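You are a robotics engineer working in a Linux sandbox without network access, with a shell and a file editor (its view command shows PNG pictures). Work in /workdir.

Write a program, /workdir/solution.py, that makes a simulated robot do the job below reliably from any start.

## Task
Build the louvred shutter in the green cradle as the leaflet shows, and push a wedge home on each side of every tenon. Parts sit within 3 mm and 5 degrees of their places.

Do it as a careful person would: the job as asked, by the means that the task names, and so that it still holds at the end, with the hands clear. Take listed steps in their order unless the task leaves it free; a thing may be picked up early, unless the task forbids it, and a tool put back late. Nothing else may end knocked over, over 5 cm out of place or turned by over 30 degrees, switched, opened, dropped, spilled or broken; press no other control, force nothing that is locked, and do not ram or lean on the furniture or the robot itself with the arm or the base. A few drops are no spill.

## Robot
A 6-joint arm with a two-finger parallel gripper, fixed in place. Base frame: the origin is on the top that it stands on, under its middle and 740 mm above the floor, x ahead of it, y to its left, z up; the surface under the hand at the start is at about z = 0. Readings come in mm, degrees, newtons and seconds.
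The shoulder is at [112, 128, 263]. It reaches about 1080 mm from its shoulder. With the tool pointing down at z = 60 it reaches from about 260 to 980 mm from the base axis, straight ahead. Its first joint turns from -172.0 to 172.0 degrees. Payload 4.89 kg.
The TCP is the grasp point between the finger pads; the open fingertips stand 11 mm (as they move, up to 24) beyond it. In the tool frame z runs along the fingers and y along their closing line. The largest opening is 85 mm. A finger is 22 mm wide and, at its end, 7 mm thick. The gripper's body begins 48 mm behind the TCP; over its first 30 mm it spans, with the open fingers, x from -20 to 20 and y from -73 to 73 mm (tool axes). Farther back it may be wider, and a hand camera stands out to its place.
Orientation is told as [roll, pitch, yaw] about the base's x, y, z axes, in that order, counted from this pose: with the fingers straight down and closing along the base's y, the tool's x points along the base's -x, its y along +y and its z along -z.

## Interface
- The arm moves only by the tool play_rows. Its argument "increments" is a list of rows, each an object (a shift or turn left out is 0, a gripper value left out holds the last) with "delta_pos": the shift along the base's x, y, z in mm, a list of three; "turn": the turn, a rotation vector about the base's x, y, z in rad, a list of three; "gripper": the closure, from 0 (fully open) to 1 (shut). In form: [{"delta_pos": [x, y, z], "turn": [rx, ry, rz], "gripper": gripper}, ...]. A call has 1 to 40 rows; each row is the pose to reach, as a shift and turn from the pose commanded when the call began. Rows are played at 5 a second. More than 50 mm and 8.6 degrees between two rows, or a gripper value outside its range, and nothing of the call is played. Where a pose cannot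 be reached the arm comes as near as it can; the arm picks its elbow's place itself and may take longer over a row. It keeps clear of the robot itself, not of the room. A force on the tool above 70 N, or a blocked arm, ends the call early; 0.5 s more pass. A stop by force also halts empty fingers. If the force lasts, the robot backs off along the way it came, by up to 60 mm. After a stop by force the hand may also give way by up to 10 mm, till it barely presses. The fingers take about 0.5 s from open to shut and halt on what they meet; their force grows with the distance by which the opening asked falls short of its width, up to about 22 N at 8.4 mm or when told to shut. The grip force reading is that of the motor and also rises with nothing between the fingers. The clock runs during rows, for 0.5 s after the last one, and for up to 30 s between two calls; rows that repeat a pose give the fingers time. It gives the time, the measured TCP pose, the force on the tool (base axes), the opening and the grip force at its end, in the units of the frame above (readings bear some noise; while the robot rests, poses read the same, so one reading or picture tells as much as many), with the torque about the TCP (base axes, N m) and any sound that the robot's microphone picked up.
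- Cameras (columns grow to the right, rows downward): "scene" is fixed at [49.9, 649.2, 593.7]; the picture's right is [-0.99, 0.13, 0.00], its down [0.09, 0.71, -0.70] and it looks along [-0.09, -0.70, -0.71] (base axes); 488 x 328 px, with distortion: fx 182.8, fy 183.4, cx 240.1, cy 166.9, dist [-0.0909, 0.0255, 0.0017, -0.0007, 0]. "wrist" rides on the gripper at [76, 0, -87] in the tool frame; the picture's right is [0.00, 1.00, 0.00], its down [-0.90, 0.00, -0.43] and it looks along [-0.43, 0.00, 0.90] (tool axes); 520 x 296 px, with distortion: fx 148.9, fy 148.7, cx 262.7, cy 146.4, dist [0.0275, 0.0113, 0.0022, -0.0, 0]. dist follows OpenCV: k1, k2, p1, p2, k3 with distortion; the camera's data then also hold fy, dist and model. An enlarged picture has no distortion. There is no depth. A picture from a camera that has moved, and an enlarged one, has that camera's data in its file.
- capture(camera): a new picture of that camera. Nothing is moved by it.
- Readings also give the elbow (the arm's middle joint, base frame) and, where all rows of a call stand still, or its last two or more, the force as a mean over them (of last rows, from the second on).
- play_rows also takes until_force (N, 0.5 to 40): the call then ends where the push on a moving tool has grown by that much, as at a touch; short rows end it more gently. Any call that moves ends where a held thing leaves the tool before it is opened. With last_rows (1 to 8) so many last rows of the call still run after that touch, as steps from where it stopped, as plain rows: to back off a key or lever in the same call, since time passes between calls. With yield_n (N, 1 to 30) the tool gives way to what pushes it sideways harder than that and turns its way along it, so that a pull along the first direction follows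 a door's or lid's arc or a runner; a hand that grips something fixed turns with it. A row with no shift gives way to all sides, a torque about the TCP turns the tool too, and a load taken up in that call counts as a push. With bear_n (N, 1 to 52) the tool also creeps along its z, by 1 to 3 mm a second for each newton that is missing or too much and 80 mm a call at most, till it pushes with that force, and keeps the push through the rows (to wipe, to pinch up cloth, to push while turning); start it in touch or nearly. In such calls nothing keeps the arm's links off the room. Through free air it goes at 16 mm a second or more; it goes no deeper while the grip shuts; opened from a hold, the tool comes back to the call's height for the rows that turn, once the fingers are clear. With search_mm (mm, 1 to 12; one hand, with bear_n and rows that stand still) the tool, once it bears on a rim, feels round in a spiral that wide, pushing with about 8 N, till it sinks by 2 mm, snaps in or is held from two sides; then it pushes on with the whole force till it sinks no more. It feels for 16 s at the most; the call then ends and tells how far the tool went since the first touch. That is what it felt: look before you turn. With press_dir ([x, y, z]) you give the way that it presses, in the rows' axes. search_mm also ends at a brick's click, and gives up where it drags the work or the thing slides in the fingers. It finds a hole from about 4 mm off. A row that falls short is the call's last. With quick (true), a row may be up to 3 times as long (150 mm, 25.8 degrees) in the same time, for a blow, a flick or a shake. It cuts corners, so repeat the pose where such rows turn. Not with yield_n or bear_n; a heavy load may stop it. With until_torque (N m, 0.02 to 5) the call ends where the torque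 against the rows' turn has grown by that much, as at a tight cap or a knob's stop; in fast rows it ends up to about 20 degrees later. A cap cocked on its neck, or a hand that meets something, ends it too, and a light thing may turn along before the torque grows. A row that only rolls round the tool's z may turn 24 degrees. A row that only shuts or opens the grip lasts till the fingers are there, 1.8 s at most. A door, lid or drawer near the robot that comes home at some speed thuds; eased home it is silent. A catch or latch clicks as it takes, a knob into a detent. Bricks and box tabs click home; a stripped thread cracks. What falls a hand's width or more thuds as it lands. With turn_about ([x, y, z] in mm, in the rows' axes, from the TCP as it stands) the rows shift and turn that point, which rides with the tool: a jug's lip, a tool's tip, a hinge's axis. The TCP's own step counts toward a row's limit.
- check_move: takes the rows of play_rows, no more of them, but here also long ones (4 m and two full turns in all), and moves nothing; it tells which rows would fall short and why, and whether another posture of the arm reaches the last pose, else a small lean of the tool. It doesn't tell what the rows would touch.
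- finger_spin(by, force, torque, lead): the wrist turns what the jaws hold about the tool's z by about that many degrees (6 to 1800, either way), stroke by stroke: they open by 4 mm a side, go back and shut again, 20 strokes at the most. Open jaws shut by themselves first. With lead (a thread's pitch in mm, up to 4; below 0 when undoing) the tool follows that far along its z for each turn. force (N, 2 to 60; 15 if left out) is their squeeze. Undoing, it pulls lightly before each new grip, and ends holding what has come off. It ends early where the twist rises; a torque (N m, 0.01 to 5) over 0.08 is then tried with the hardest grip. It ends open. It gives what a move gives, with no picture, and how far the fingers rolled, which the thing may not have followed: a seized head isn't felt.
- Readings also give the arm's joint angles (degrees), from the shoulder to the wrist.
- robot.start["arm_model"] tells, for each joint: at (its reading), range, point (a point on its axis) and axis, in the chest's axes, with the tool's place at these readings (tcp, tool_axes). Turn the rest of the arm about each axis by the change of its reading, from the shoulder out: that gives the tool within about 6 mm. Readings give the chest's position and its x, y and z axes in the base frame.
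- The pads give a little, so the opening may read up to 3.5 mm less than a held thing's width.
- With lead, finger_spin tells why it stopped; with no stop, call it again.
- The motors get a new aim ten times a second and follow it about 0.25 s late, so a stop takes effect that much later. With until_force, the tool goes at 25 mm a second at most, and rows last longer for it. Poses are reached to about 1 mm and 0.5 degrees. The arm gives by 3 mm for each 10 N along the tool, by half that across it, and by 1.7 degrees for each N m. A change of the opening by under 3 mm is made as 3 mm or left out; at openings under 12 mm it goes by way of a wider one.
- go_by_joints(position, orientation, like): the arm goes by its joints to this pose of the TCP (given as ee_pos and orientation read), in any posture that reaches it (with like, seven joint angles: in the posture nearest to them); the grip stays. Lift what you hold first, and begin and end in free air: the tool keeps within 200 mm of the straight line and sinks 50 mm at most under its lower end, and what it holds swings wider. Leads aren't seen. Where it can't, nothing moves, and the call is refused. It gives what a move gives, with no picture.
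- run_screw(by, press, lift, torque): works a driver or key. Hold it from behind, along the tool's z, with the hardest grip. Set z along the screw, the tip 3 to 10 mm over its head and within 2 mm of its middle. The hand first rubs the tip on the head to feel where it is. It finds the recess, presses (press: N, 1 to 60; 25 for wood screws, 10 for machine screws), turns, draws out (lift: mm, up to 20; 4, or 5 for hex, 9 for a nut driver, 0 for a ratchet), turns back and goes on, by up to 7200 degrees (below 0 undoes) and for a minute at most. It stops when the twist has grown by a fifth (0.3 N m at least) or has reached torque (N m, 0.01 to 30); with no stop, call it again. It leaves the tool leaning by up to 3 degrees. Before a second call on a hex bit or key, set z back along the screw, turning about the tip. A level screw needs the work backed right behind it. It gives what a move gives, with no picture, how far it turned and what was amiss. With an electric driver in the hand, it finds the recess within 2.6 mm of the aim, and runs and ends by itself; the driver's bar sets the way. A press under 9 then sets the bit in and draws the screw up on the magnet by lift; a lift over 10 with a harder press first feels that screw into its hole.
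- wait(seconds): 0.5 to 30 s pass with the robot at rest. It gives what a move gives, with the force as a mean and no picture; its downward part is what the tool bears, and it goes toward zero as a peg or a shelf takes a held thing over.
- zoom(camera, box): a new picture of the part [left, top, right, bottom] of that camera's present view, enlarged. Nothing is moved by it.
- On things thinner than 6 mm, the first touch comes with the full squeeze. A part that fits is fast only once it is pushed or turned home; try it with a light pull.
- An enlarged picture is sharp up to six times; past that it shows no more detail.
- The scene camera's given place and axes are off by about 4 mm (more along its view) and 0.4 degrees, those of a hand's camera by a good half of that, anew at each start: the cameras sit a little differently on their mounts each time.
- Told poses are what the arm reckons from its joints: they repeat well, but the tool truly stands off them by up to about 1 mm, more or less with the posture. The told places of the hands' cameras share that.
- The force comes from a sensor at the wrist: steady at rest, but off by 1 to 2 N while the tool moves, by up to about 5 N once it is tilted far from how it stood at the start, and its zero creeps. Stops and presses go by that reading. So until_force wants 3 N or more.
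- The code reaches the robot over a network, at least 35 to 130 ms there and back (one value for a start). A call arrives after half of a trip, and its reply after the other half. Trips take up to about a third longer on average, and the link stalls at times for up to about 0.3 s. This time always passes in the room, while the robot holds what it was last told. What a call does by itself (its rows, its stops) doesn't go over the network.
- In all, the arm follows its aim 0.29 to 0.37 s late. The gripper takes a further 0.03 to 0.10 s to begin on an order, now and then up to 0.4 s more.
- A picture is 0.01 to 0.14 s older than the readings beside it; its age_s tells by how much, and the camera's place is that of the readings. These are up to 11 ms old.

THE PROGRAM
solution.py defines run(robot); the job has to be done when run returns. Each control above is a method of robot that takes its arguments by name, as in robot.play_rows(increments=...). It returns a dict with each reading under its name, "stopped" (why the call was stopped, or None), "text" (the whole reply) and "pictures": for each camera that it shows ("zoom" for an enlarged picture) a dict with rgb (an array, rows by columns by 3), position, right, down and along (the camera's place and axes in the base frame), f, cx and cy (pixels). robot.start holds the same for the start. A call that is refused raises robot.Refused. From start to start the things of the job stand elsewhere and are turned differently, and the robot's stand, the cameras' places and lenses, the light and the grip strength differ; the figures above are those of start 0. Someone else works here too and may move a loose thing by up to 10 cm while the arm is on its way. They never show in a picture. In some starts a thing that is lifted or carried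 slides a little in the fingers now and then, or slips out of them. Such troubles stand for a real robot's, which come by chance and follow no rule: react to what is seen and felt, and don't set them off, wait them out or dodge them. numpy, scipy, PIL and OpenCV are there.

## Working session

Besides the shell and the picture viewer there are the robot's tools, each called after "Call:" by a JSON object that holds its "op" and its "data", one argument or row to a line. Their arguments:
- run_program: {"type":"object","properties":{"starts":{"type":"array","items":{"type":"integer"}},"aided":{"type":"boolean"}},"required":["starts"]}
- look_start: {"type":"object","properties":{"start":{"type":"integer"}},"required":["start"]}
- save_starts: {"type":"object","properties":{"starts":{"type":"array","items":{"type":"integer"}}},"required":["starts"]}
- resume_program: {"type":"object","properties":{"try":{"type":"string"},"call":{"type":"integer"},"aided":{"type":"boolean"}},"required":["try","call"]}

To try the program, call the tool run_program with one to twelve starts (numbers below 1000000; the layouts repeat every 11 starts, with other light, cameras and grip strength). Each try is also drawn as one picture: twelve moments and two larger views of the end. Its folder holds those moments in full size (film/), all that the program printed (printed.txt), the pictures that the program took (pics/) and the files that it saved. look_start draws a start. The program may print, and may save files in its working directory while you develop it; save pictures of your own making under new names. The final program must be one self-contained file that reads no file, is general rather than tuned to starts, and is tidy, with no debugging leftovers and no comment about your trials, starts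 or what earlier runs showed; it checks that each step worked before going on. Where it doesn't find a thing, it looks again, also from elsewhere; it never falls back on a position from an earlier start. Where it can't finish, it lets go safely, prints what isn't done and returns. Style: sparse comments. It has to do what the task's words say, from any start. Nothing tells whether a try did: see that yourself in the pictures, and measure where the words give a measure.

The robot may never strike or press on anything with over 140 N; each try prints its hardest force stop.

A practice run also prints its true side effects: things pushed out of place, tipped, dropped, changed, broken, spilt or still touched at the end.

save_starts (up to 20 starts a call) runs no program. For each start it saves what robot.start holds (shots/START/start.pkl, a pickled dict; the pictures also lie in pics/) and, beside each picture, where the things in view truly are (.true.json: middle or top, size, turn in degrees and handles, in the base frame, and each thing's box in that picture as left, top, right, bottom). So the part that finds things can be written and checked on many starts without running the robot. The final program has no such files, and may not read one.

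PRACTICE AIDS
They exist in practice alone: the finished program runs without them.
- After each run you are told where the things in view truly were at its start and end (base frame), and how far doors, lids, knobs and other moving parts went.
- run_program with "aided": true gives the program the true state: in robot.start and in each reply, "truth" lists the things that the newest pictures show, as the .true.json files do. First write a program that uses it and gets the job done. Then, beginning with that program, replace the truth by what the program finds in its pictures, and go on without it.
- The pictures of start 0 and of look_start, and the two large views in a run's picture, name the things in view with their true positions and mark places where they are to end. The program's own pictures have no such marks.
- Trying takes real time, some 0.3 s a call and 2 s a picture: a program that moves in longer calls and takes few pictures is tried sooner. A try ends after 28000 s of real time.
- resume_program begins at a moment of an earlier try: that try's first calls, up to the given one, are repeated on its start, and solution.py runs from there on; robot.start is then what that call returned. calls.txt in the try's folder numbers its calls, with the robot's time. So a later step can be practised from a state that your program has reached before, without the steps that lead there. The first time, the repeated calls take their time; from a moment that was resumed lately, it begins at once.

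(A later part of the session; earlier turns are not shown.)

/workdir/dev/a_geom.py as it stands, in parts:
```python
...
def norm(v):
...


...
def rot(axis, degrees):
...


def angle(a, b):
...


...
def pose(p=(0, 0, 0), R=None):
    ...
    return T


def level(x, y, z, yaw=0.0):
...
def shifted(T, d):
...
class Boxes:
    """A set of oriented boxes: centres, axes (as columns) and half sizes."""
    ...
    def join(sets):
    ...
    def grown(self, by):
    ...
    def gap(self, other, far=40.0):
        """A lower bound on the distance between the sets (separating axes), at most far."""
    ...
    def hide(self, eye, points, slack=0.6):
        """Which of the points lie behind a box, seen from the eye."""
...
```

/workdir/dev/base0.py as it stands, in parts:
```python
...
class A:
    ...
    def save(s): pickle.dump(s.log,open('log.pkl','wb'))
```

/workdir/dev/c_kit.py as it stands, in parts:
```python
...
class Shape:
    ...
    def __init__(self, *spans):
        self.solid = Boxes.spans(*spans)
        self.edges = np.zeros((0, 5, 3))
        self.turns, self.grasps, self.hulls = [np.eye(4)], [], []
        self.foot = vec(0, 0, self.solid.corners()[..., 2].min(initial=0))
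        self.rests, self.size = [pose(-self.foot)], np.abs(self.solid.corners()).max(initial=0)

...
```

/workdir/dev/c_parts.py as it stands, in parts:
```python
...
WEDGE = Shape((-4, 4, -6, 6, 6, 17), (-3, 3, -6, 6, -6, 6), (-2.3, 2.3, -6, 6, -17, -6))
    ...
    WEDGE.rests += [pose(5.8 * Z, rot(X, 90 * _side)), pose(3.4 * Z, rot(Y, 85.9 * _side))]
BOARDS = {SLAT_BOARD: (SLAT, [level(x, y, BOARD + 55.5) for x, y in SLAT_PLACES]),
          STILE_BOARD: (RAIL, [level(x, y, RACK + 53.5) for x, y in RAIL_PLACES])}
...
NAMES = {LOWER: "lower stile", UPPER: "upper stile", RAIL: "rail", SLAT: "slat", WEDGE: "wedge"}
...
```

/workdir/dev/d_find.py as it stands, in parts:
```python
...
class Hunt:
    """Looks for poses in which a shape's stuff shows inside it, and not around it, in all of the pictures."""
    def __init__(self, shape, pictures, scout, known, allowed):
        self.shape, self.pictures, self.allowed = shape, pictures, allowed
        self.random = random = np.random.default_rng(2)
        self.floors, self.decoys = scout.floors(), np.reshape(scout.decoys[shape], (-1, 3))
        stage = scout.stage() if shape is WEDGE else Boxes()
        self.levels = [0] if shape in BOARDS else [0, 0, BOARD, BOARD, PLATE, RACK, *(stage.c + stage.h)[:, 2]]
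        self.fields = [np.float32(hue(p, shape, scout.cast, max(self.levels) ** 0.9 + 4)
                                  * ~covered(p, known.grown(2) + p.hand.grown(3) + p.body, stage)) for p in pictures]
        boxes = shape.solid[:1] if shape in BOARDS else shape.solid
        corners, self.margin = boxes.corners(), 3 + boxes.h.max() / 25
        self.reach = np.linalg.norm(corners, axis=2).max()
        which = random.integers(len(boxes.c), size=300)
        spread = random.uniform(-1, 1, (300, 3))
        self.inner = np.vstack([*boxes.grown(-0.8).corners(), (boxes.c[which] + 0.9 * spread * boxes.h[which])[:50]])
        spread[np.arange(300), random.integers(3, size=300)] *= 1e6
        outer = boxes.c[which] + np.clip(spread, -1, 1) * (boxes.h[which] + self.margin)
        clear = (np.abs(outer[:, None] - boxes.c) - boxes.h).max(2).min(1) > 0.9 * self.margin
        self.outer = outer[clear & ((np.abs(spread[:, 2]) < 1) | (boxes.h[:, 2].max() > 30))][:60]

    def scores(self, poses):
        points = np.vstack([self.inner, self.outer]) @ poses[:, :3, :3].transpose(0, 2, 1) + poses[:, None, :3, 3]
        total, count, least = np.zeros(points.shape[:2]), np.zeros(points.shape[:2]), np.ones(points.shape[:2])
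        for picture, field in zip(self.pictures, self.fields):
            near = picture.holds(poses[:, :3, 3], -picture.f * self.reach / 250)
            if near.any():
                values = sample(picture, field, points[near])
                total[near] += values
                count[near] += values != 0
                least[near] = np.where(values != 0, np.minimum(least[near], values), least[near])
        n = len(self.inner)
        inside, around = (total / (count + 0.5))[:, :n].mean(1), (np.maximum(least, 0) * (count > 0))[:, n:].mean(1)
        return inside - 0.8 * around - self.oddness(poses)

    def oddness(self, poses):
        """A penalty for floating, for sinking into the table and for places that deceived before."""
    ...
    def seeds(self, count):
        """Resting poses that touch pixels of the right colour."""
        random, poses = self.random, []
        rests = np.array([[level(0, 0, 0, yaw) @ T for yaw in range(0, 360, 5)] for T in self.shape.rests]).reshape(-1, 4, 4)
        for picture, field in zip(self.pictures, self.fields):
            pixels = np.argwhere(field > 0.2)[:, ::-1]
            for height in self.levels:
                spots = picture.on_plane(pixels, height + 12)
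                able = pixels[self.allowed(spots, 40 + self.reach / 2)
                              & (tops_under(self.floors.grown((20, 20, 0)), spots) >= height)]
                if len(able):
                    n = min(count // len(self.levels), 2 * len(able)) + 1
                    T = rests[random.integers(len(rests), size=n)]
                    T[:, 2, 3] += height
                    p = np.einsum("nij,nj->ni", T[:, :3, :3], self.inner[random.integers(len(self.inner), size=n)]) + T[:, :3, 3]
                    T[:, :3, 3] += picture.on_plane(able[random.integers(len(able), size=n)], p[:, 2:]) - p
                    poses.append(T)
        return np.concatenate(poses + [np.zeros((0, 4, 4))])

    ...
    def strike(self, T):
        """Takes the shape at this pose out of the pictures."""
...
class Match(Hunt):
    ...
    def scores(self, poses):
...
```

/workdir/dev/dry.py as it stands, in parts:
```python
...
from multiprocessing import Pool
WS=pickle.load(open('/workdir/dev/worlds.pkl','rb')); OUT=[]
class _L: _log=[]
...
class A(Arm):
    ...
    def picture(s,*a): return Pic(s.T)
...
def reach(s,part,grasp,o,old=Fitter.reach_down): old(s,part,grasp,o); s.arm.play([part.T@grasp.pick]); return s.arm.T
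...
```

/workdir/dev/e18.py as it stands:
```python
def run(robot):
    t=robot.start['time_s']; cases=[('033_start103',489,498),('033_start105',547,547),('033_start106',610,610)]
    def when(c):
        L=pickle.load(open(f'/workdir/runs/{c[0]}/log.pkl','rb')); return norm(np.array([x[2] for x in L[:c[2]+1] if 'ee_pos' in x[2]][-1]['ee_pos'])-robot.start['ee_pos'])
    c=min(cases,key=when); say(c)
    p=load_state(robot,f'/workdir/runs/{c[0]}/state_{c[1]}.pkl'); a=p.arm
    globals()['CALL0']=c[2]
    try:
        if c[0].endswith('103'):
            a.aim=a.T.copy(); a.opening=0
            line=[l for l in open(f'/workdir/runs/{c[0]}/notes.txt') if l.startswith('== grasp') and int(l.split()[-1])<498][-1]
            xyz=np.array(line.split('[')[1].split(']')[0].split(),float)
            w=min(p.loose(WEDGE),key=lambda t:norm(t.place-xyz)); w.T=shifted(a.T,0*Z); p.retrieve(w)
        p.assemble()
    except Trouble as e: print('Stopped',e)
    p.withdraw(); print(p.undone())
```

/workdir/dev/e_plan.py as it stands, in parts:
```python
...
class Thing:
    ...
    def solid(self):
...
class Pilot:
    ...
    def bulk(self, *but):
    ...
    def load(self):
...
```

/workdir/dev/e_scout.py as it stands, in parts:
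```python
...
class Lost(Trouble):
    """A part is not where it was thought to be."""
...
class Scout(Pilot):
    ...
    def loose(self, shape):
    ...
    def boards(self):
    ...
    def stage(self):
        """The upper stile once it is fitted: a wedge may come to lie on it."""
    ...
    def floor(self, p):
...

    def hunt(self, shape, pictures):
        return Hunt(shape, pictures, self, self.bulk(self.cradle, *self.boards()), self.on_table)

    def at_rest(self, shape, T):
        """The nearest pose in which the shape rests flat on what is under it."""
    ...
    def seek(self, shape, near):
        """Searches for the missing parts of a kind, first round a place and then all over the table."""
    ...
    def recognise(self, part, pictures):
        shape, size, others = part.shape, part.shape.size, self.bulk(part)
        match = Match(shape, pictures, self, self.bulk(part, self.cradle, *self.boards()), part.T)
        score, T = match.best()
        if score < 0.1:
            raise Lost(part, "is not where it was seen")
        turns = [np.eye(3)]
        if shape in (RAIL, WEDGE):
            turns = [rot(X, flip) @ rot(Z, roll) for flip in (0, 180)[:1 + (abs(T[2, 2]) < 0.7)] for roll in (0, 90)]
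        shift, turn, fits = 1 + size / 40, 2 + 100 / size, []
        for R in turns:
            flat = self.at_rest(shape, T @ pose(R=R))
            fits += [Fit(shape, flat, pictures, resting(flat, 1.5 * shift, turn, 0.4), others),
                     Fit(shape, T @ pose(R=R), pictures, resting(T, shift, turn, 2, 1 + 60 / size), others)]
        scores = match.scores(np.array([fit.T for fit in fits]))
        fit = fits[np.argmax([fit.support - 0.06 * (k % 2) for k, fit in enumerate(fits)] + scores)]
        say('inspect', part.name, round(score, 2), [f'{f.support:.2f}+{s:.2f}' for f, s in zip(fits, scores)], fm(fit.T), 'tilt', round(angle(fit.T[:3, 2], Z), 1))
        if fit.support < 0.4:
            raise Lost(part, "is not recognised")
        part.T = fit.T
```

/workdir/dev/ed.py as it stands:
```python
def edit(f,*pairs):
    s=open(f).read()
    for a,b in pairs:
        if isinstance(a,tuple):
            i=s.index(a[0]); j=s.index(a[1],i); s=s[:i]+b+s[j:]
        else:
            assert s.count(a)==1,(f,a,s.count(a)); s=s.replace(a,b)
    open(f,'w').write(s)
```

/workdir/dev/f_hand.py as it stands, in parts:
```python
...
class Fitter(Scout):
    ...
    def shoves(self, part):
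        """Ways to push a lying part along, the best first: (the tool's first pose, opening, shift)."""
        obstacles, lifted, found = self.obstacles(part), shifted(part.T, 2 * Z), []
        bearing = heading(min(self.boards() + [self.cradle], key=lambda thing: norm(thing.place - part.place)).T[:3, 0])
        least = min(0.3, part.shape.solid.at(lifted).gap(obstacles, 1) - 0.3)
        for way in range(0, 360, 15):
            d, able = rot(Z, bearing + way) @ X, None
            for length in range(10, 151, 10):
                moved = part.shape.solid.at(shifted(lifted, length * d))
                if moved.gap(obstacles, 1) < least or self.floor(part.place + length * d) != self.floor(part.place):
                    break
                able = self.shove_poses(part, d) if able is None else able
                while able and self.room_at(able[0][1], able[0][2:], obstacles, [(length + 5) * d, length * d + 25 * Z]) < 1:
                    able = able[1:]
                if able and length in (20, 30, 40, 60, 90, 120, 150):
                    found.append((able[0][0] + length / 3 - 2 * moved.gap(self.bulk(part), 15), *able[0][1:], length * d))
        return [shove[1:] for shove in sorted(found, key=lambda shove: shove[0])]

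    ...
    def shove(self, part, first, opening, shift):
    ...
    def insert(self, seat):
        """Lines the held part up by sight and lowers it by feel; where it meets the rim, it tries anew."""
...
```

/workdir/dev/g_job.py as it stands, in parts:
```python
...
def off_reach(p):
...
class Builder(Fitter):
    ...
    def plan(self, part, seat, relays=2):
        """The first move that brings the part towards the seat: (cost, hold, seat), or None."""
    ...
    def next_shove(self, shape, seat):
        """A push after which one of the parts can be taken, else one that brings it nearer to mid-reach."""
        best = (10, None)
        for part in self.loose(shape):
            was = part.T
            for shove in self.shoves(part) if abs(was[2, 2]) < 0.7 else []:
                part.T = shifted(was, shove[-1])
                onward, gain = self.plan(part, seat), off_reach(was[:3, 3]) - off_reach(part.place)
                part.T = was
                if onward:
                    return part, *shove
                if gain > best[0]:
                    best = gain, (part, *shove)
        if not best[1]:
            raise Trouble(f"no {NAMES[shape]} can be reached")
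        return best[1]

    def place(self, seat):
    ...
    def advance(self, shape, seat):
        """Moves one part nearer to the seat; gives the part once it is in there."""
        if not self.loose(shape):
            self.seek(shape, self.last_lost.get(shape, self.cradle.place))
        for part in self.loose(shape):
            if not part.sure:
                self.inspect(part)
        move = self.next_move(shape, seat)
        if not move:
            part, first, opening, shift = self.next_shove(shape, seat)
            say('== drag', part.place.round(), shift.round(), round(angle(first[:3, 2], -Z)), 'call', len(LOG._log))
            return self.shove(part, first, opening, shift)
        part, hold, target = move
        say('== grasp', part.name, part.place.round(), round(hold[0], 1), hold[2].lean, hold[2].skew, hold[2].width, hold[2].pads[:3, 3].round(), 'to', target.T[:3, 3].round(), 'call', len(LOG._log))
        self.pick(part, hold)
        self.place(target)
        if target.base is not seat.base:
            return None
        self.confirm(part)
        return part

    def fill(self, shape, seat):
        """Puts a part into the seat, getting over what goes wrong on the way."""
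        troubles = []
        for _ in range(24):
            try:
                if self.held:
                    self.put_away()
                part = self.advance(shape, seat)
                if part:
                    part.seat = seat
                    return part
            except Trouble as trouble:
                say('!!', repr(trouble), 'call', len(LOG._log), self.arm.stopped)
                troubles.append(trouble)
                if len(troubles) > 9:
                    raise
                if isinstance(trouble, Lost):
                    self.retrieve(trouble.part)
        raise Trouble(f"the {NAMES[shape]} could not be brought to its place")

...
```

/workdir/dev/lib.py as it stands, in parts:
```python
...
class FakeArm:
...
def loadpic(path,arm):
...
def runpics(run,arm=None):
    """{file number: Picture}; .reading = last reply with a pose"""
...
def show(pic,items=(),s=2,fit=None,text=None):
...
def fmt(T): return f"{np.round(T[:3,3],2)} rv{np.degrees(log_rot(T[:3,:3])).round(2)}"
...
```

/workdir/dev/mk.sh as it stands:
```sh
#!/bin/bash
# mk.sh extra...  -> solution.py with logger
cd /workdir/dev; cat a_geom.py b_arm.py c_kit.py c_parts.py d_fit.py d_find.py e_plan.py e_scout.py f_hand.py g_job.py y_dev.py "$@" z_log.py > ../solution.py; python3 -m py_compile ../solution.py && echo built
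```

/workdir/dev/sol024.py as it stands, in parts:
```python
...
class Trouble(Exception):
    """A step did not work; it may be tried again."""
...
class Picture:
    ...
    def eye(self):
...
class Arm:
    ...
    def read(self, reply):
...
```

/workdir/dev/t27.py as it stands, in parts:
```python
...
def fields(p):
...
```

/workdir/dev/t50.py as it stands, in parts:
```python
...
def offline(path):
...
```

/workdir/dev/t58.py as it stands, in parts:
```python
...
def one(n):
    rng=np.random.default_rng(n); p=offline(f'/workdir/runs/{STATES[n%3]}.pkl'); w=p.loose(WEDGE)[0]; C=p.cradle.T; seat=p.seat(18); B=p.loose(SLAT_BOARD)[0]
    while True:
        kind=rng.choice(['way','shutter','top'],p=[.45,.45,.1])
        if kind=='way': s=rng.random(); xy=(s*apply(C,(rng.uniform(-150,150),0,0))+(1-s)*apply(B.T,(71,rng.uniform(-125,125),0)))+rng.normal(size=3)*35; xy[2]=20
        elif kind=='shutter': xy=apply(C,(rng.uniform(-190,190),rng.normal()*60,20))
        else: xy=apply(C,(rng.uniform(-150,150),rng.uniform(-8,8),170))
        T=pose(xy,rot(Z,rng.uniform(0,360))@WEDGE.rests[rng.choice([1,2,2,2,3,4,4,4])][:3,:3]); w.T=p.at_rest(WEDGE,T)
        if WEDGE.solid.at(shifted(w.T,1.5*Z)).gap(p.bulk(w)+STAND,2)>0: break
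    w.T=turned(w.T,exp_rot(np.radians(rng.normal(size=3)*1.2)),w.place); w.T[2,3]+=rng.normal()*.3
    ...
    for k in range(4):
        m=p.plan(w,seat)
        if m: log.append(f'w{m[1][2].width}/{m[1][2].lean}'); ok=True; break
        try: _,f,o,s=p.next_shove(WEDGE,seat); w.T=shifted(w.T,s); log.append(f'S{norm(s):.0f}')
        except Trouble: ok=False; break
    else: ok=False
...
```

```bash
cd /workdir/dev; cat > /tmp/e.py <<'E'
import sys; sys.path.insert(0,'/workdir/dev')
from ed import *
edit('f_hand.py',
 ('''                if moved.gap(obstacles, 1) < least or self.floor(part.place + length * d) != self.floor(part.place):
                    break
''','''                falls = self.floor(part.place + (length - 10) * d) < self.floor(part.place)
                if moved.gap(obstacles, 1) < least or falls and part.place[2] > 60:
                    break
'''),
 ('''                if able and length in (20, 30, 40, 60, 90, 120, 150):
                    found.append((able[0][0] + length / 3 - 2 * moved.gap(self.bulk(part), 15), *able[0][1:], length * d))
''','''                if able and (falls or length in (20, 30, 40, 60, 90, 120, 150)):
                    cost = able[0][0] + length / 3 + 60 * falls - 2 * moved.gap(self.bulk(part), 15)
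                    found.append((cost, *able[0][1:], length * d))
                if falls:
                    break
'''))
edit('g_job.py',
 ('''        """A push after which one of the parts can be taken, else one that brings it nearer to mid-reach."""
        best = (10, None)
''','''        """A push after which one of the parts can be taken, else one that brings it into the open at mid-reach."""
        best, built = (10, None), Boxes.join(part.solid for part in self.done.values())

        def awkward(part):
            return off_reach(part.place) - 3 * part.solid.gap(built, 50) + norm(part.place - self.cradle.place) / -4

'''),
 ('''            was = part.T
            for shove in''','''            was, before = part.T, awkward(part)
            for shove in'''),
 ('''                part.T = shifted(was, shove[-1])
                onward, gain = self.plan(part, seat), off_reach(was[:3, 3]) - off_reach(part.place)
''','''                part.T = self.at_rest(shape, shifted(was, shove[-1]))
                onward, gain = self.plan(part, seat), before - awkward(part)
'''))
E
python3 /tmp/e.py; sed -i 's/w.T=shifted(w.T,s); log/w.T=p.at_rest(WEDGE,shifted(w.T,s)); log/' t58.py; OMP_NUM_THREADS=1 timeout 570 python3 t58.py 0 17 23 25 38 45 49 53 54 68 83 86 91 96 99 117 137 142 143| cut -c1-200
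```

```text
way 0 / 3 shoved 0
shutter 1 / 16 shoved 1
top 0 / 0 shoved 0
0 shutter [-87.  38.  17.] 142 [] 9
17 shutter [-129.  -32.   37.] 176 [] 13
23 shutter [-32. -32.  17.] 157 [] 7
25 way [189. -23.   6.] -101 ['S30'] 16
38 shutter [-95.  46.  19.] -85 [] 10
45 shutter [113.  41.  20.] 11 [] 9
49 shutter [69. 47. 20.] -46 [] 15
53 shutter [-79.  35.  17.] 171 [] 10
54 way [106. -41.  17.] -2 [] 8
68 shutter [132.  43.  17.] -179 [] 9
83 shutter [-4. 33. 18.] 25 [] 9
86 shutter [-123.   40.   20.] 179 [] 9
91 shutter [18. 36. 20.] -28 ['S30'] 26
99 shutter [-81. -36.  20.] 35 [] 10
117 shutter [152.  44.  17.] 14 [] 7
137 shutter [-85. -38.  19.] 89 [] 8
142 shutter [ 20. -35.  17.] -143 [] 7
143 way [ 52. -37.  20.] 86 ['S60'] 17
```

```bash
cd /workdir/dev; cat > /tmp/e.py <<'E'
import sys; sys.path.insert(0,'/workdir/dev')
from ed import *
edit('f_hand.py',
 ('''                falls = self.floor(part.place + (length - 10) * d) < self.floor(part.place)
                if moved.gap(obstacles, 1) < least or falls and part.place[2] > 60:
                    break
''','''                if moved.gap(obstacles, 1) < least or self.floor(part.place + length * d) != self.floor(part.place):
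                    break
'''),
 ('''                if able and (falls or length in (20, 30, 40, 60, 90, 120, 150)):
                    cost = able[0][0] + length / 3 + 60 * falls - 2 * moved.gap(self.bulk(part), 15)
                    found.append((cost, *able[0][1:], length * d))
                if falls:
                    break
''','''                if able and length in (20, 30, 40, 60, 90, 120, 150):
                    found.append((able[0][0] + length / 3 - 2 * moved.gap(self.bulk(part), 15), *able[0][1:], length * d))
'''))
edit('g_job.py',
 (('''        """A push after which''','''        for part in self.loose(shape):
            was, before'''),'''        """A push after which one of the parts can be taken, else one that brings it nearer to mid-reach."""
        best = (10, None)
'''),
 ('''            was, before = part.T, awkward(part)
''','''            was = part.T
'''),
 ('''                part.T = self.at_rest(shape, shifted(was, shove[-1]))
                onward, gain = self.plan(part, seat), before - awkward(part)
''','''                part.T = shifted(was, shove[-1])
                onward, gain = self.plan(part, seat), off_reach(was[:3, 3]) - off_reach(part.place)
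'''))
E
python3 /tmp/e.py; sed -i "s/cases=\[.*/cases=[('037_start103',560,560),('033_start105',547,547),('033_start106',610,610)]/" e18.py; python3 - <<'E'
import re
s=open('/workdir/dev/e18.py').read()
s=s.replace("c=min(cases,key=when)","c=cases[int(open('/workdir/dev/case').read())]").replace("if c[0].endswith('103')","if c[1]!=c[2]")
open('/workdir/dev/e18.py','w').write(s)
E
echo 0 > case; ./mk.sh e18.py; tail -4 ../runs/037_start103/calls.txt | cut -c1-150
```

```text
built
558 904.5 s play_rows
559 905.8 s play_rows
560 905.8 s zoom
561 937.3 s play_rows
```

Call:
{"op": "resume_program", "data": {
  "try": "037_start103",
  "call": 560,
  "aided": true
}}

```text
start 103: the program ran to its end; ended at 1128 s after 132 calls; force stops 0; side effects: none; picture: runs/038_start103/film.png
truly, at the start (base frame, mm): lower stile middle [854.0, 389.0, 23.0], turned -50.0 degrees; upper stile middle [910.0, 437.0, 23.0], turned -50.0 degrees; tenoned rail middle [712.0, 414.0, 76.0], turned -140.0 degrees; tenoned rail middle [783.0, 330.0, 76.0], turned -140.0 degrees; tenoned rail middle [987.0, 164.0, 17.0], turned 55.0 degrees; oak slat middle [336.0, 25.0, 64.0], turned -135.0 degrees; oak slat middle [288.0, -23.0, 64.0], turned -135.0 degrees; oak slat middle [392.0, -32.0, 64.0], turned -135.0 degrees; oak slat middle [344.0, -80.0, 64.0], turned -135.0 degrees; oak slat middle [449.0, -88.0, 64.0], turned -135.0 degrees; oak slat middle [401.0, -136.0, 64.0], turned -135.0 degrees; oak slat middle [506.0, -145.0, 64.0], turned -135.0 degrees; oak slat middle [457.0, -193.0, 64.0], turned -135.0 degrees; small walnut wedge middle [235.0, -121.0, 25.0], turned -175.0 degrees; small walnut wedge middle [467.0, -258.0, 17.0], turned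 124.0 degrees; small walnut wedge middle [484.0, -223.0, 25.0], turned 46.0 degrees
truly, at the end (base frame, mm): lower stile middle [609.0, 113.0, 29.0], turned -135.0 degrees; upper stile middle [610.0, 113.0, 149.0], turned -135.0 degrees; tenoned rail middle [609.0, 113.0, 98.0], turned -135.0 degrees; tenoned rail middle [707.0, 211.0, 98.0], turned -135.0 degrees; tenoned rail middle [512.0, 15.0, 98.0], turned 45.0 degrees; oak slat middle [535.0, 39.0, 86.0], turned 90.0 degrees; oak slat middle [683.0, 187.0, 86.0], turned -90.0 degrees; oak slat middle [552.0, 56.0, 86.0], turned -90.0 degrees; oak slat middle [666.0, 170.0, 86.0], turned -90.0 degrees; oak slat middle [569.0, 73.0, 86.0], turned -90.0 degrees; oak slat middle [649.0, 153.0, 86.0], turned -90.0 degrees; oak slat middle [632.0, 137.0, 86.0], turned -90.0 degrees; small walnut wedge middle [697.0, 201.0, 163.0], turned -135.0 degrees; small walnut wedge middle [717.0, 221.0, 163.0], turned 44.0 degrees; small walnut wedge middle [522.0, 26.0, 163.0], turned 46.0 degrees; small walnut wedge middle [503.0, 5.0, 163.0], turned 45.0 degrees
[]
```

```bash
cd /workdir/dev; python3 sm.py '038*'; python3 - <<'E'
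import pickle,numpy as np
for run in ('033_start101','033_start104','033_start108','036_start105','038_start103'):
    L=pickle.load(open(f'/workdir/runs/{run}/log.pkl','rb'))
    T=[x[2]['truth'] for x in L if isinstance(x[2],dict) and x[2].get('truth')]
    if run=='033_start101': print(T[-1][0])
    last={}
    for t in T:
        for o in t:
            if any(k in o['name'] for k in('stile','cradle')): last[o['name']]=o
    print(run,[(k[:5],v.get('middle'),v.get('turn')) for k,v in last.items()])
E
echo 2 > case
```

```text
038_start103 w(-28s0.0,w34,z3@2) w(-38s0.0,w11.6,z170@23)... R-0.8 R-0.5 R-0.7 R-0.7 R-0.7 R-0.7
{'name': 'lower stile', 'centre': [311.0, 183.0, 29.0], 'size': [320.0, 34.0, 30.0], 'yaw': -45.0, 'tilt': 0, 'foot_top_z': [14.0, 44.0]}
033_start101 [('lower', None, None), ('upper', None, None)]
033_start104 [('lower', None, None), ('upper', None, None)]
033_start108 [('lower', None, None), ('upper', None, None)]
036_start105 [('lower', None, None), ('upper', None, None), ('shutt', None, None), ('stile', None, None)]
038_start103 [('lower', None, None), ('upper', None, None), ('shutt', None, None), ('stile', None, None)]
```

Call:
{"op": "resume_program", "data": {
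  "try": "033_start106",
  "call": 610,
  "aided": true
}}

```text
start 106: the program ran to its end; ended at 1110 s after 35 calls; force stops 0; side effects: none; picture: runs/039_start106/film.png
truly, at the start (base frame, mm): lower stile middle [832.0, 387.0, 23.0], turned -53.0 degrees; upper stile middle [891.0, 431.0, 23.0], turned -53.0 degrees; tenoned rail middle [692.0, 419.0, 76.0], turned -143.0 degrees; tenoned rail middle [759.0, 331.0, 76.0], turned -143.0 degrees; tenoned rail middle [959.0, 205.0, 17.0], turned -122.0 degrees; oak slat middle [336.0, 25.0, 64.0], turned -135.0 degrees; oak slat middle [288.0, -23.0, 64.0], turned -135.0 degrees; oak slat middle [392.0, -32.0, 64.0], turned -135.0 degrees; oak slat middle [344.0, -80.0, 64.0], turned -135.0 degrees; oak slat middle [449.0, -88.0, 64.0], turned -135.0 degrees; oak slat middle [401.0, -136.0, 64.0], turned -135.0 degrees; oak slat middle [506.0, -145.0, 64.0], turned -135.0 degrees; oak slat middle [457.0, -193.0, 64.0], turned -135.0 degrees; small walnut wedge middle [164.0, -72.0, 17.0], turned -92.0 degrees; small walnut wedge middle [248.0, 104.0, 17.0], turned -38.0 degrees; small walnut wedge middle [487.0, -218.0, 25.0], turned 63.0 degrees
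truly, at the end (base frame, mm): lower stile middle [608.0, 113.0, 29.0], turned -135.0 degrees; upper stile middle [608.0, 113.0, 149.0], turned -135.0 degrees; tenoned rail middle [608.0, 113.0, 98.0], turned -135.0 degrees; tenoned rail middle [705.0, 211.0, 98.0], turned -135.0 degrees; tenoned rail middle [510.0, 15.0, 98.0], turned -135.0 degrees; oak slat middle [534.0, 38.0, 86.0], turned 90.0 degrees; oak slat middle [682.0, 187.0, 86.0], turned -90.0 degrees; oak slat middle [551.0, 56.0, 86.0], turned -90.0 degrees; oak slat middle [665.0, 170.0, 86.0], turned -90.0 degrees; oak slat middle [568.0, 73.0, 86.0], turned -90.0 degrees; oak slat middle [648.0, 153.0, 86.0], turned -90.0 degrees; oak slat middle [585.0, 89.0, 86.0], turned -90.0 degrees; oak slat middle [631.0, 136.0, 86.0], turned -90.0 degrees; small walnut wedge middle [702.0, 207.0, 172.0], turned -135.0 degrees; small walnut wedge middle [715.0, 221.0, 163.0], turned 45.0 degrees; small walnut wedge middle [598.0, 103.0, 163.0], turned -135.0 degrees
Stopped no wedge can be reached
['1 x wedge not fitted', '6 x wedge not pushed home']
```

```bash
cd /workdir/dev; grep -v -e servo ../runs/039_start106/notes.txt | cut -c1-190 | uniq -c | head -30; ls ../runs/039_start106/pics | grep png | tr '\n' ' '
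```

```text
      1 ('033_start106', 610, 610)
      1 -- state 611 done 19
      1     touch h=16.6 t 1045 aim-p [0. 0. 0.] F [-0.6 -0.5  0.4] w 0.0 stopped in row 7: the force on the tool  
      1     bear [-0.7 -0.2] h=5.3 t 1047 aim-p [0.1 0.  0.3] F [-0.4 -0.9  0.7] w 0.0  
      1     bear [-0.9 -0.1] h=10.2 t 1048 aim-p [ 0.2 -0.1  0.2] F [-0.5  0.   0.8] w 0.0  
      1     bear [-1.1 -0.3] h=15.1 t 1050 aim-p [ 0.5 -0.   0.1] F [ 0.  -0.5  0.8] w 0.0  
      1     bear [-0.8 -0.8] h=20.1 t 1051 aim-p [0.3 0.5 0.1] F [-0.2 -0.3  1. ] w 0.0  
      1     touch  t 1064 aim-p [ 0.4  0.3 -0.2] F [-0.4 -0.9  1.2] w 0.0  
      1 hunt wedge 0.81 [707.4 170.5 16.9][ -2.6 -3.7 -44.8]
      1 -- state 638 done 18
      1 inspect wedge 0.47 ['0.35+-1.79', '0.44+-1.53', '0.31+-1.86', '0.31+-1.74'] [724. 189.6 37.4][ 1.5 -7.6 44.9] tilt 7.5
      1 inspect wedge 0.43 ['0.39+0.25', '0.53+0.42', '0.34+0.09', '0.50+0.31', '0.36+0.23', '0.51+0.41', '0.34+0.14', '0.00+0.31'] [726.6 191.6 18.4][ 32.9 -81.4 36.5] tilt 85.9
     10 !! Trouble('no wedge can be reached') call 35 None
660_zoom.png 675_zoom.png 676_zoom.png 677_zoom.png 678_zoom.png 680_zoom.png 681_zoom.png 682_zoom.png 683_zoom.png 685_zoom.png 686_zoom.png 687_zoom.png 688_zoom.png 690_zoom.png 692_zoom.png 694_zoom.png 
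```

```bash
cd /workdir/dev; cat > mo.py <<'E'
# mo.py RUN n1 n2 ... -> pics/m.png montage (3 columns)
import sys,glob
from PIL import Image,ImageDraw
run=sys.argv[1]; ims=[]
for n in sys.argv[2:]:
    f=glob.glob(f'/workdir/runs/{run}/pics/{int(n):03d}_*.png')[0]; i=Image.open(f).convert('RGB'); ImageDraw.Draw(i).text((4,4),n,fill=(255,255,0)); ims.append(i)
w,h=ims[0].size; c=min(3,len(ims)) if len(ims)!=4 else 2; m=Image.new('RGB',(c*w,-(-len(ims)//c)*h))
for k,i in enumerate(ims): m.paste(i,((k%c)*w,(k//c)*h))
m.save('/workdir/pics/m.png')
E
python3 mo.py 039_start106 675 676 677 678 680 681 682 683 685 690 692 694; python3 - <<'E'
import pickle
L=pickle.load(open('/workdir/runs/039_start106/log.pkl','rb'))
for k,x in enumerate(L):
    if isinstance(x[2],dict) and x[0]=='zoom': print(k,[(o['centre'],o['tilt'],o['yaw']) for o in x[2].get('truth',[]) if 'wedge' in o['name'] and o['centre'][2]!=163][:3])
E
```

```text
15 [([702.0, 207.0, 172.0], 44, -135.0)]
16 [([702.0, 207.0, 172.0], 44, -135.0)]
17 [([702.0, 207.0, 172.0], 44, -135.0)]
18 [([702.0, 207.0, 172.0], 44, -135.0)]
20 [([702.0, 207.0, 172.0], 44, -135.0)]
21 [([702.0, 207.0, 172.0], 44, -135.0)]
22 [([702.0, 207.0, 172.0], 44, -135.0)]
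23 [([702.0, 207.0, 172.0], 44, -135.0)]
25 [([702.0, 207.0, 172.0], 44, -135.0)]
26 [([702.0, 207.0, 172.0], 44, -135.0)]
27 [([702.0, 207.0, 172.0], 44, -135.0)]
28 [([702.0, 207.0, 172.0], 44, -135.0)]
30 [([702.0, 207.0, 172.0], 44, -135.0)]
32 [([702.0, 207.0, 172.0], 44, -135.0)]
34 [([702.0, 207.0, 172.0], 44, -135.0)]
```

View /workdir/pics/m.png

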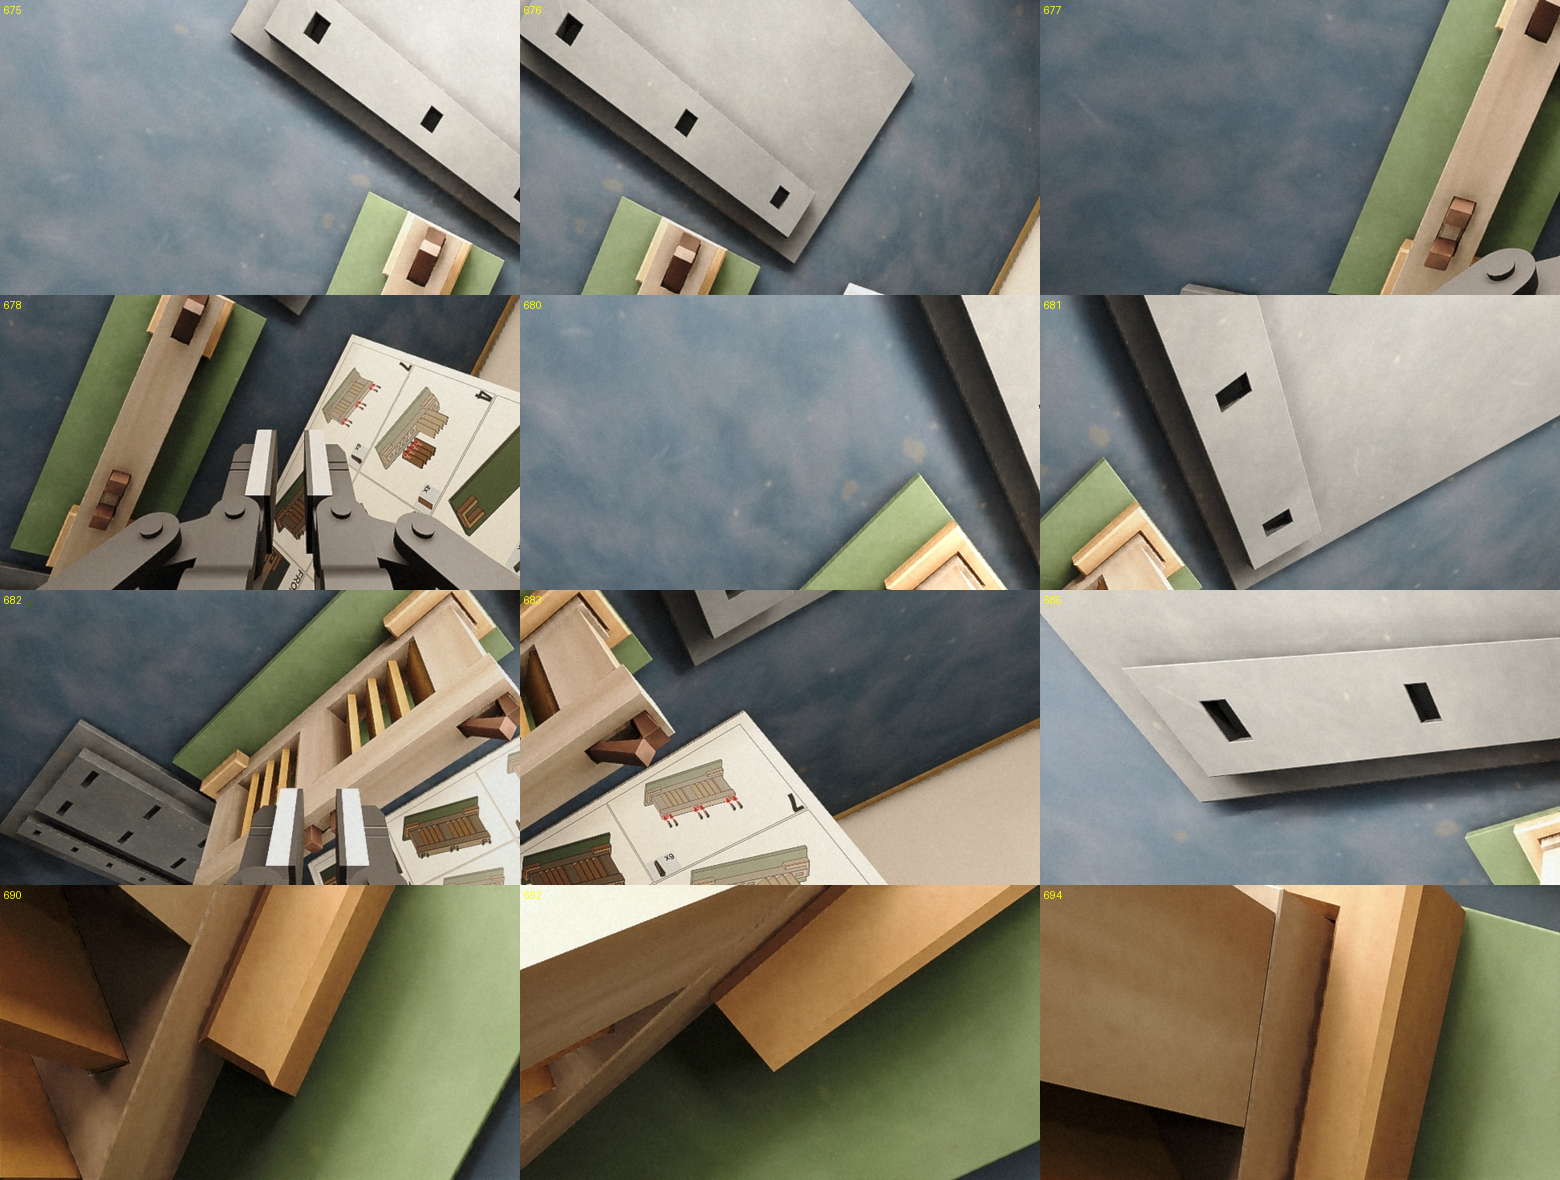

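```bash
cd /workdir/dev; cat > /tmp/e.py <<'E'
import sys; sys.path.insert(0,'/workdir/dev')
from ed import *
edit('e_scout.py',
 ('''    def hunt(self, shape, pictures):
        return Hunt(shape, pictures, self, self.bulk(self.cradle, *self.boards()), self.on_table)
''','''    def woodwork(self, *but):
        """All that is known and might be mistaken for a part."""
        return self.bulk(self.cradle, *self.boards(), *but) + self.cradle.solid[1:]

    def hunt(self, shape, pictures):
        return Hunt(shape, pictures, self, self.woodwork(), self.on_table)
'''),
 ('self.bulk(part, self.cradle, *self.boards()), part.T)','self.woodwork(part), part.T)'))
edit('c_parts.py',
 ('''BOARDS = {''','''WEDGE.leans = [pose(13 * Z, rot(axis, slant)) for axis in (X, Y) for slant in (45, -45)]
BOARDS = {'''))
edit('c_kit.py',
 ('self.turns, self.grasps, self.hulls = [np.eye(4)], [], []','self.turns, self.leans, self.grasps, self.hulls = [np.eye(4)], [], [], []'))
edit('d_find.py',
 ('''        rests = np.array([[level(0, 0, 0, yaw) @ T for yaw in range(0, 360, 5)] for T in self.shape.rests]).reshape(-1, 4, 4)
''','''        rests = np.array([level(0, 0, 0, yaw) @ T for yaw in range(0, 360, 5) for T in 2 * self.shape.rests + self.shape.leans])
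'''))
edit('g_job.py',
 ('''        if not best[1]:
            raise Trouble(f"no {NAMES[shape]} can be reached")
''','''        if not best[1]:
            part.known = False
            raise Lost(part, "cannot be reached")
'''),
 ('''            self.seek(shape, self.last_lost.get(shape, self.cradle.place))
''','''            self.seek(shape, self.last_lost.get(shape, self.cradle.place))
        if not self.loose(shape):
            raise Trouble(f"no {NAMES[shape]} is to be found")
'''),
 ('        troubles = []\n','        troubles = 0\n'),
 ('''                troubles.append(trouble)
                if len(troubles) > 9:
''','''                troubles += 1 if self.loose(shape) else 5
                if troubles > 9:
'''))
E
python3 /tmp/e.py; cat > t59.py <<'E'
from t50 import *
import lib,time
st=pickle.load(open('/workdir/runs/039_start106/state_638.pkl','rb'))
p=offline('/workdir/runs/039_start106/state_638.pkl'); p.cast=st['cast']; p.things.remove(p.loose(WEDGE)[0])
P=runpics('039_start106',p.arm); print(sorted(P))
import json
a=FakeArm(); a.mount=st['mount']
L=pickle.load(open('/workdir/runs/039_start106/log.pkl','rb')); files=sorted(glob.glob('/workdir/runs/039_start106/pics/*.png'))[1:]; pics=[]
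for n,kw,r in L[1:]:
    if 'gripper_width' in r: a.width=max(0,r['gripper_width']); a.q=np.array(r['joint angles'])[[0,1,3,4,5,6]]
    if n=='zoom': pics.append(loadpic(files.pop(0)[:-4],a))
t=time.time(); h=p.hunt(WEDGE,pics[:12])
for k in range(3):
    s,T=h.best(); print(round(s,2),T is not None and (fmt(T),angle(T[:3,2],Z)),time.time()-t)
    if T is None: break
    h.strike(T)
E
OMP_NUM_THREADS=1 python3 t59.py
```

```text
[660, 675, 676, 677, 678, 680, 681, 682, 683, 685, 686, 687, 688, 690, 692]
0.69 ('[699.71 215.93  16.89] rv[  3.79  -2.83 125.68]', 3.8408325504616836) 1.975562334060669
0.76 ('[685.75 202.23  18.3 ] rv[ -4.02   6.76 -41.28]', 7.689192626637756) 3.273508071899414
0.67 ('[701.22 200.43  26.33] rv[ 19.91  51.05 131.12]', 42.779518678884564) 4.560725212097168
```

```bash
cd /workdir/dev; cat >> t59.py <<'E'
h=p.hunt(WEDGE,pics[:12])
C=p.cradle.T; Ts=np.array([pose((702,207,172),C[:3,:3]@rot(Y,s)@rot(Z,r)) for s in (44,-44) for r in (0,90)]); print(h.scores(Ts),h.oddness(Ts))
print([(t.place.round(),t.name) for t in p.things if t.shape is WEDGE])
ims=[]
for k in (0,1,3,6,7,9,10,11):
    im=show(pics[k],[(WEDGE,Ts[2])],1); f=h.fields[k]; im[f==0]//=3; im[f>0]=(255,0,0); ims.append(im)
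Image.fromarray(np.vstack([np.hstack(ims[:2]),np.hstack(ims[2:4]),np.hstack(ims[4:6]),np.hstack(ims[6:8])])).save('/workdir/pics/m.png')
E
OMP_NUM_THREADS=1 python3 t59.py | tail -2
```

```text
[0.15144129 0.32401151 0.50305297 0.46110672] [0. 0. 0. 0.]
[(array([598., 105., 163.]), 'wedge'), (array([714., 222., 163.]), 'wedge'), (array([617., 124., 163.]), 'wedge'), (array([520.,  26., 163.]), 'wedge'), (array([501.,   7., 163.]), 'wedge')]
```

View /workdir/pics/m.png

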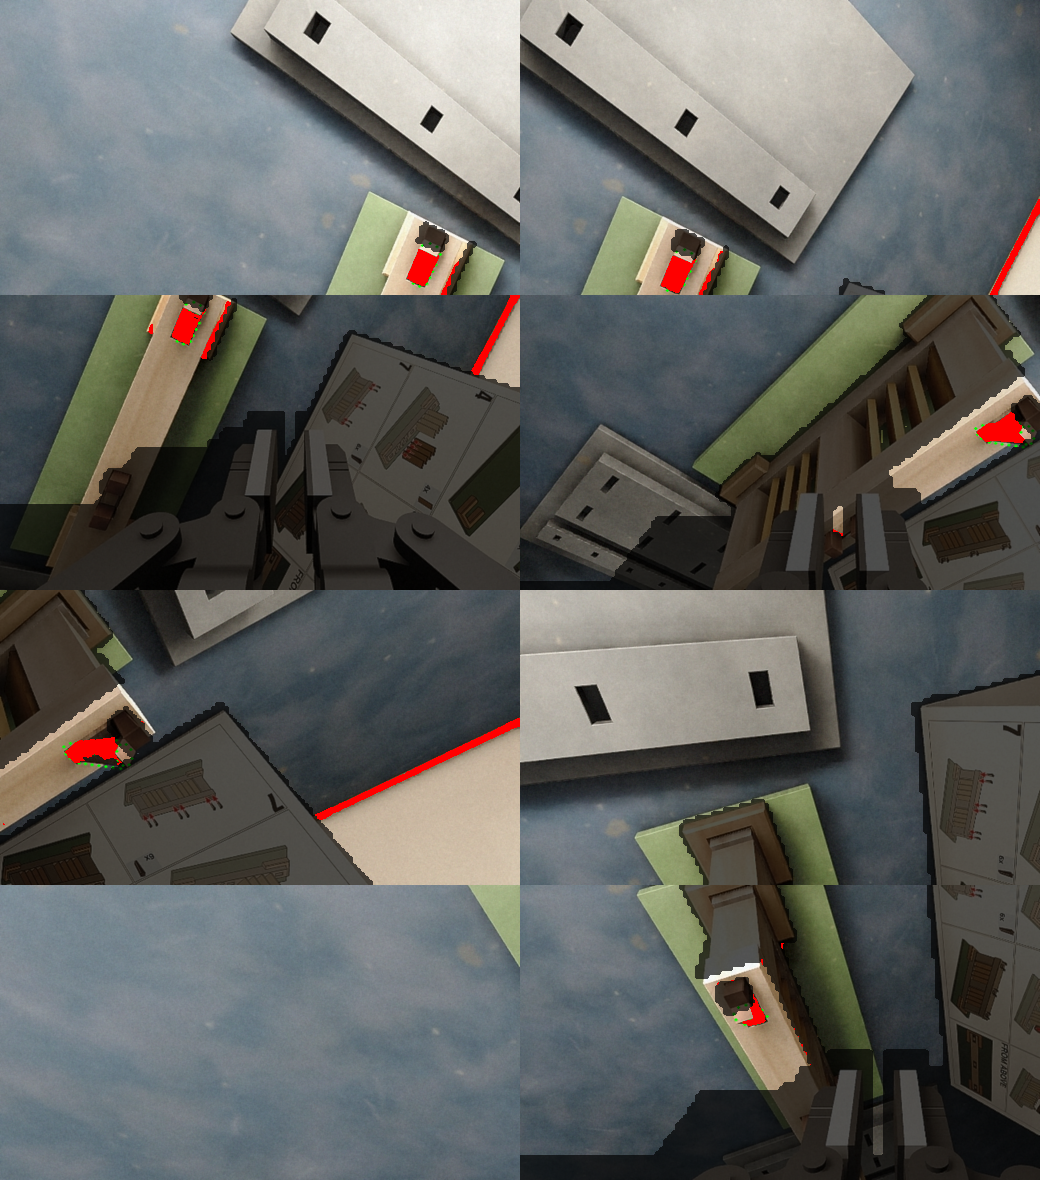

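```bash
cd /workdir/dev; cat > /tmp/e.py <<'E'
import sys; sys.path.insert(0,'/workdir/dev')
from ed import *
edit('d_find.py',
 ('''        stage = scout.stage() if shape is WEDGE else Boxes()
''','''        self.stage = stage = scout.stage() if shape is WEDGE else Boxes()
'''),
 ('''            if near.any():
''','''            near &= ~self.stage.grown((8, 8, -5)).hide(picture.eye, poses[:, :3, 3])
            if near.any():
'''))
E
python3 /tmp/e.py; OMP_NUM_THREADS=1 python3 t59.py | head -4
```

```text
[660, 675, 676, 677, 678, 680, 681, 682, 683, 685, 686, 687, 688, 690, 692]
0.63 ('[704.65 208.51 179.92] rv[1.2000e-01 6.0000e-02 1.3267e+02]', 0.10500581673673057) 1.7170233726501465
0.25 ('[697.1  205.   177.12] rv[ -2.79   4.09 -51.49]', 4.785140697134088) 2.4657843112945557
0.07 ('[685.63 170.64  22.94] rv[-2.49  3.26 33.91]', 4.037846608671457) 3.0735301971435547
```

```bash
cd /workdir/dev; ./mk.sh e18.py; cat case
```

```text
built
2
```

Call:
{"op": "resume_program", "data": {
  "try": "033_start106",
  "call": 610,
  "aided": true
}}

```text
start 106: the program ran to its end; ended at 1246 s after 118 calls; force stops 0; side effects: none; picture: runs/040_start106/film.png
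truly, at the start (base frame, mm): lower stile middle [832.0, 387.0, 23.0], turned -53.0 degrees; upper stile middle [891.0, 431.0, 23.0], turned -53.0 degrees; tenoned rail middle [692.0, 419.0, 76.0], turned -143.0 degrees; tenoned rail middle [759.0, 331.0, 76.0], turned -143.0 degrees; tenoned rail middle [959.0, 205.0, 17.0], turned -122.0 degrees; oak slat middle [336.0, 25.0, 64.0], turned -135.0 degrees; oak slat middle [288.0, -23.0, 64.0], turned -135.0 degrees; oak slat middle [392.0, -32.0, 64.0], turned -135.0 degrees; oak slat middle [344.0, -80.0, 64.0], turned -135.0 degrees; oak slat middle [449.0, -88.0, 64.0], turned -135.0 degrees; oak slat middle [401.0, -136.0, 64.0], turned -135.0 degrees; oak slat middle [506.0, -145.0, 64.0], turned -135.0 degrees; oak slat middle [457.0, -193.0, 64.0], turned -135.0 degrees; small walnut wedge middle [164.0, -72.0, 17.0], turned -92.0 degrees; small walnut wedge middle [248.0, 104.0, 17.0], turned -38.0 degrees; small walnut wedge middle [487.0, -218.0, 25.0], turned 63.0 degrees
truly, at the end (base frame, mm): lower stile middle [609.0, 113.0, 29.0], turned -135.0 degrees; upper stile middle [610.0, 113.0, 149.0], turned -135.0 degrees; tenoned rail middle [609.0, 113.0, 98.0], turned -135.0 degrees; tenoned rail middle [707.0, 211.0, 98.0], turned -135.0 degrees; tenoned rail middle [511.0, 16.0, 98.0], turned -135.0 degrees; oak slat middle [535.0, 39.0, 86.0], turned 90.0 degrees; oak slat middle [683.0, 187.0, 86.0], turned -90.0 degrees; oak slat middle [552.0, 56.0, 86.0], turned -90.0 degrees; oak slat middle [666.0, 170.0, 86.0], turned -90.0 degrees; oak slat middle [569.0, 73.0, 86.0], turned -90.0 degrees; oak slat middle [649.0, 153.0, 86.0], turned -90.0 degrees; oak slat middle [586.0, 90.0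, 86.0], turned -90.0 degrees; oak slat middle [632.0, 137.0, 86.0], turned -90.0 degrees; small walnut wedge middle [698.0, 201.0, 163.0], turned -135.0 degrees; small walnut wedge middle [717.0, 221.0, 163.0], turned 45.0 degrees; small walnut wedge middle [600.0, 104.0, 163.0], turned -135.0 degrees
[]
```

```bash
cd /workdir/dev; python3 sm.py '040*'; cat > fin.py <<'E'
# fin.py pattern: the true end state in the cradle's frame, from the newest truth of each part (aided runs)
import pickle,numpy as np,glob,sys
for d in sorted(x for p in sys.argv[1:] for x in glob.glob('/workdir/runs/'+p)):
    L=pickle.load(open(d+'/log.pkl','rb')); T=[(k,x[2]['truth']) for k,x in enumerate(L) if isinstance(x[2],dict) and x[2].get('truth')]
    cr=[o for k,t in T for o in t if 'cradle' in o['name']]
    print(d[-12:],cr and (cr[-1]['centre'],cr[-1]['yaw']),[(k,o['centre']) for k,t in T for o in t if 'upper' in o['name']][-1:])
E
python3 fin.py '033_start10[148]' '03[68]*' '040*'; grep -e bear -e touch ../runs/040_start106/notes.txt | tail -22 | cut -c1-100
```

```text
040_start106 R11.3 w. R-0.9 R-0.8 R-1.0 R-0.8 R-0.8 R-0.7
033_start101 [] [(712, [311.0, 183.0, 149.0])]
033_start104 [] [(615, [312.0, 113.0, 149.0])]
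033_start108 [] [(640, [382.0, 112.0, 149.0])]
036_start105 ([608.0, 113.0, 16.0], -135.0) [(180, [609.0, 113.0, 149.0])]
038_start103 ([608.0, 113.0, 16.0], -135.0) [(132, [610.0, 113.0, 149.0])]
040_start106 [] [(118, [610.0, 113.0, 149.0])]
    bear [ 0.3 -0.1] h=0.5 t 1183 aim-p [-1.6  0.  -9.5] F [-2.4 -1.3 23. ] w 0.0  
    bear [ 0.3 -0.6] h=0.7 t 1184 aim-p [ -2.4   0.6 -14.3] F [-2.8 -0.6 35.5] w 0.0  
    bear [ 0.  -0.5] h=1.0 t 1186 aim-p [ -2.9   0.9 -18.8] F [-3.1 -1.1 47.2] w 0.0  
    bear [-0.4 -0.6] h=1.1 t 1187 aim-p [ -2.8   1.3 -20.7] F [-3.6 -1.1 52.3] w 0.0  
    retouch h=-0.8 t 1191 aim-p [0. 0. 0.] F [-0.5 -0.8  0.9] w 0.0 stopped in row 4: the force on t
    touch h=-0.8 t 1197 aim-p [0. 0. 0.] F [-1.  -0.6  0.7] w 0.0 stopped in row 18: the force on th
    bear [0.  0.2] h=0.4 t 1199 aim-p [-0.6 -0.2 -4.6] F [-1.5 -1.2 12.2] w 0.0  
    bear [0.1 0.2] h=0.7 t 1200 aim-p [-1.3 -0.4 -9.3] F [-3.  -1.3 22.4] w 0.0  
    bear [ 0.2 -0.2] h=0.9 t 1202 aim-p [ -2.1  -0.2 -14.1] F [-3.1 -0.7 34.6] w 0.0  
    bear [ 0.1 -0.6] h=1.1 t 1203 aim-p [ -2.7   0.3 -18.9] F [-3.5  0.6 46.5] w 0.0  
    bear [ 0.  -0.4] h=1.1 t 1204 aim-p [ -2.9   0.5 -20.9] F [-4.1 -0.5 51.3] w 0.0  
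    retouch h=-0.8 t 1208 aim-p [0. 0. 0.] F [-0.4 -0.5  0.4] w 0.0 stopped in row 4: the force on t
    touch h=-0.9 t 1216 aim-p [0. 0. 0.] F [-0.7 -0.8  1.4] w 0.0 stopped in row 18: the force on th
    bear [ 0.1 -0.2] h=0.3 t 1218 aim-p [-0.7  0.  -4.7] F [-0.9 -0.3 10.9] w 0.0  
    bear [ 0.3 -0.4] h=0.5 t 1219 aim-p [-1.5  0.2 -9.5] F [-1.7  0.  21. ] w 0.0  
    bear [ 0.3 -0.1] h=0.7 t 1220 aim-p [ -2.3  -0.  -14.3] F [-2.9 -2.1 28.8] w 0.0  
    bear [ 0.2 -0.2] h=0.8 t 1222 aim-p [ -3.   -0.  -19.2] F [-2.5 -2.  38.6] w 0.0  
    bear [ 0.1 -0.2] h=0.9 t 1223 aim-p [ -3.5  -0.  -22.9] F [-2.5 -1.2 46.5] w 0.0  
    bear [ 0.2 -0.2] h=1.0 t 1224 aim-p [ -3.8   0.  -24.8] F [-3.3 -1.4 50.7] w 0.0  
    retouch h=-0.7 t 1228 aim-p [0. 0. 0.] F [-0.6 -0.9  0.9] w 0.0 stopped in row 5: the force on t
    touch h=-0.9 t 1236 aim-p [0. 0. 0.] F [-0.8 -0.7  0.8] w 0.0 stopped in row 18: the force on th
    touch h=-1.0 t 1244 aim-p [0. 0. 0.] F [-0.6 -0.7  1.4] w 0.0 stopped in row 18: the force on th
```

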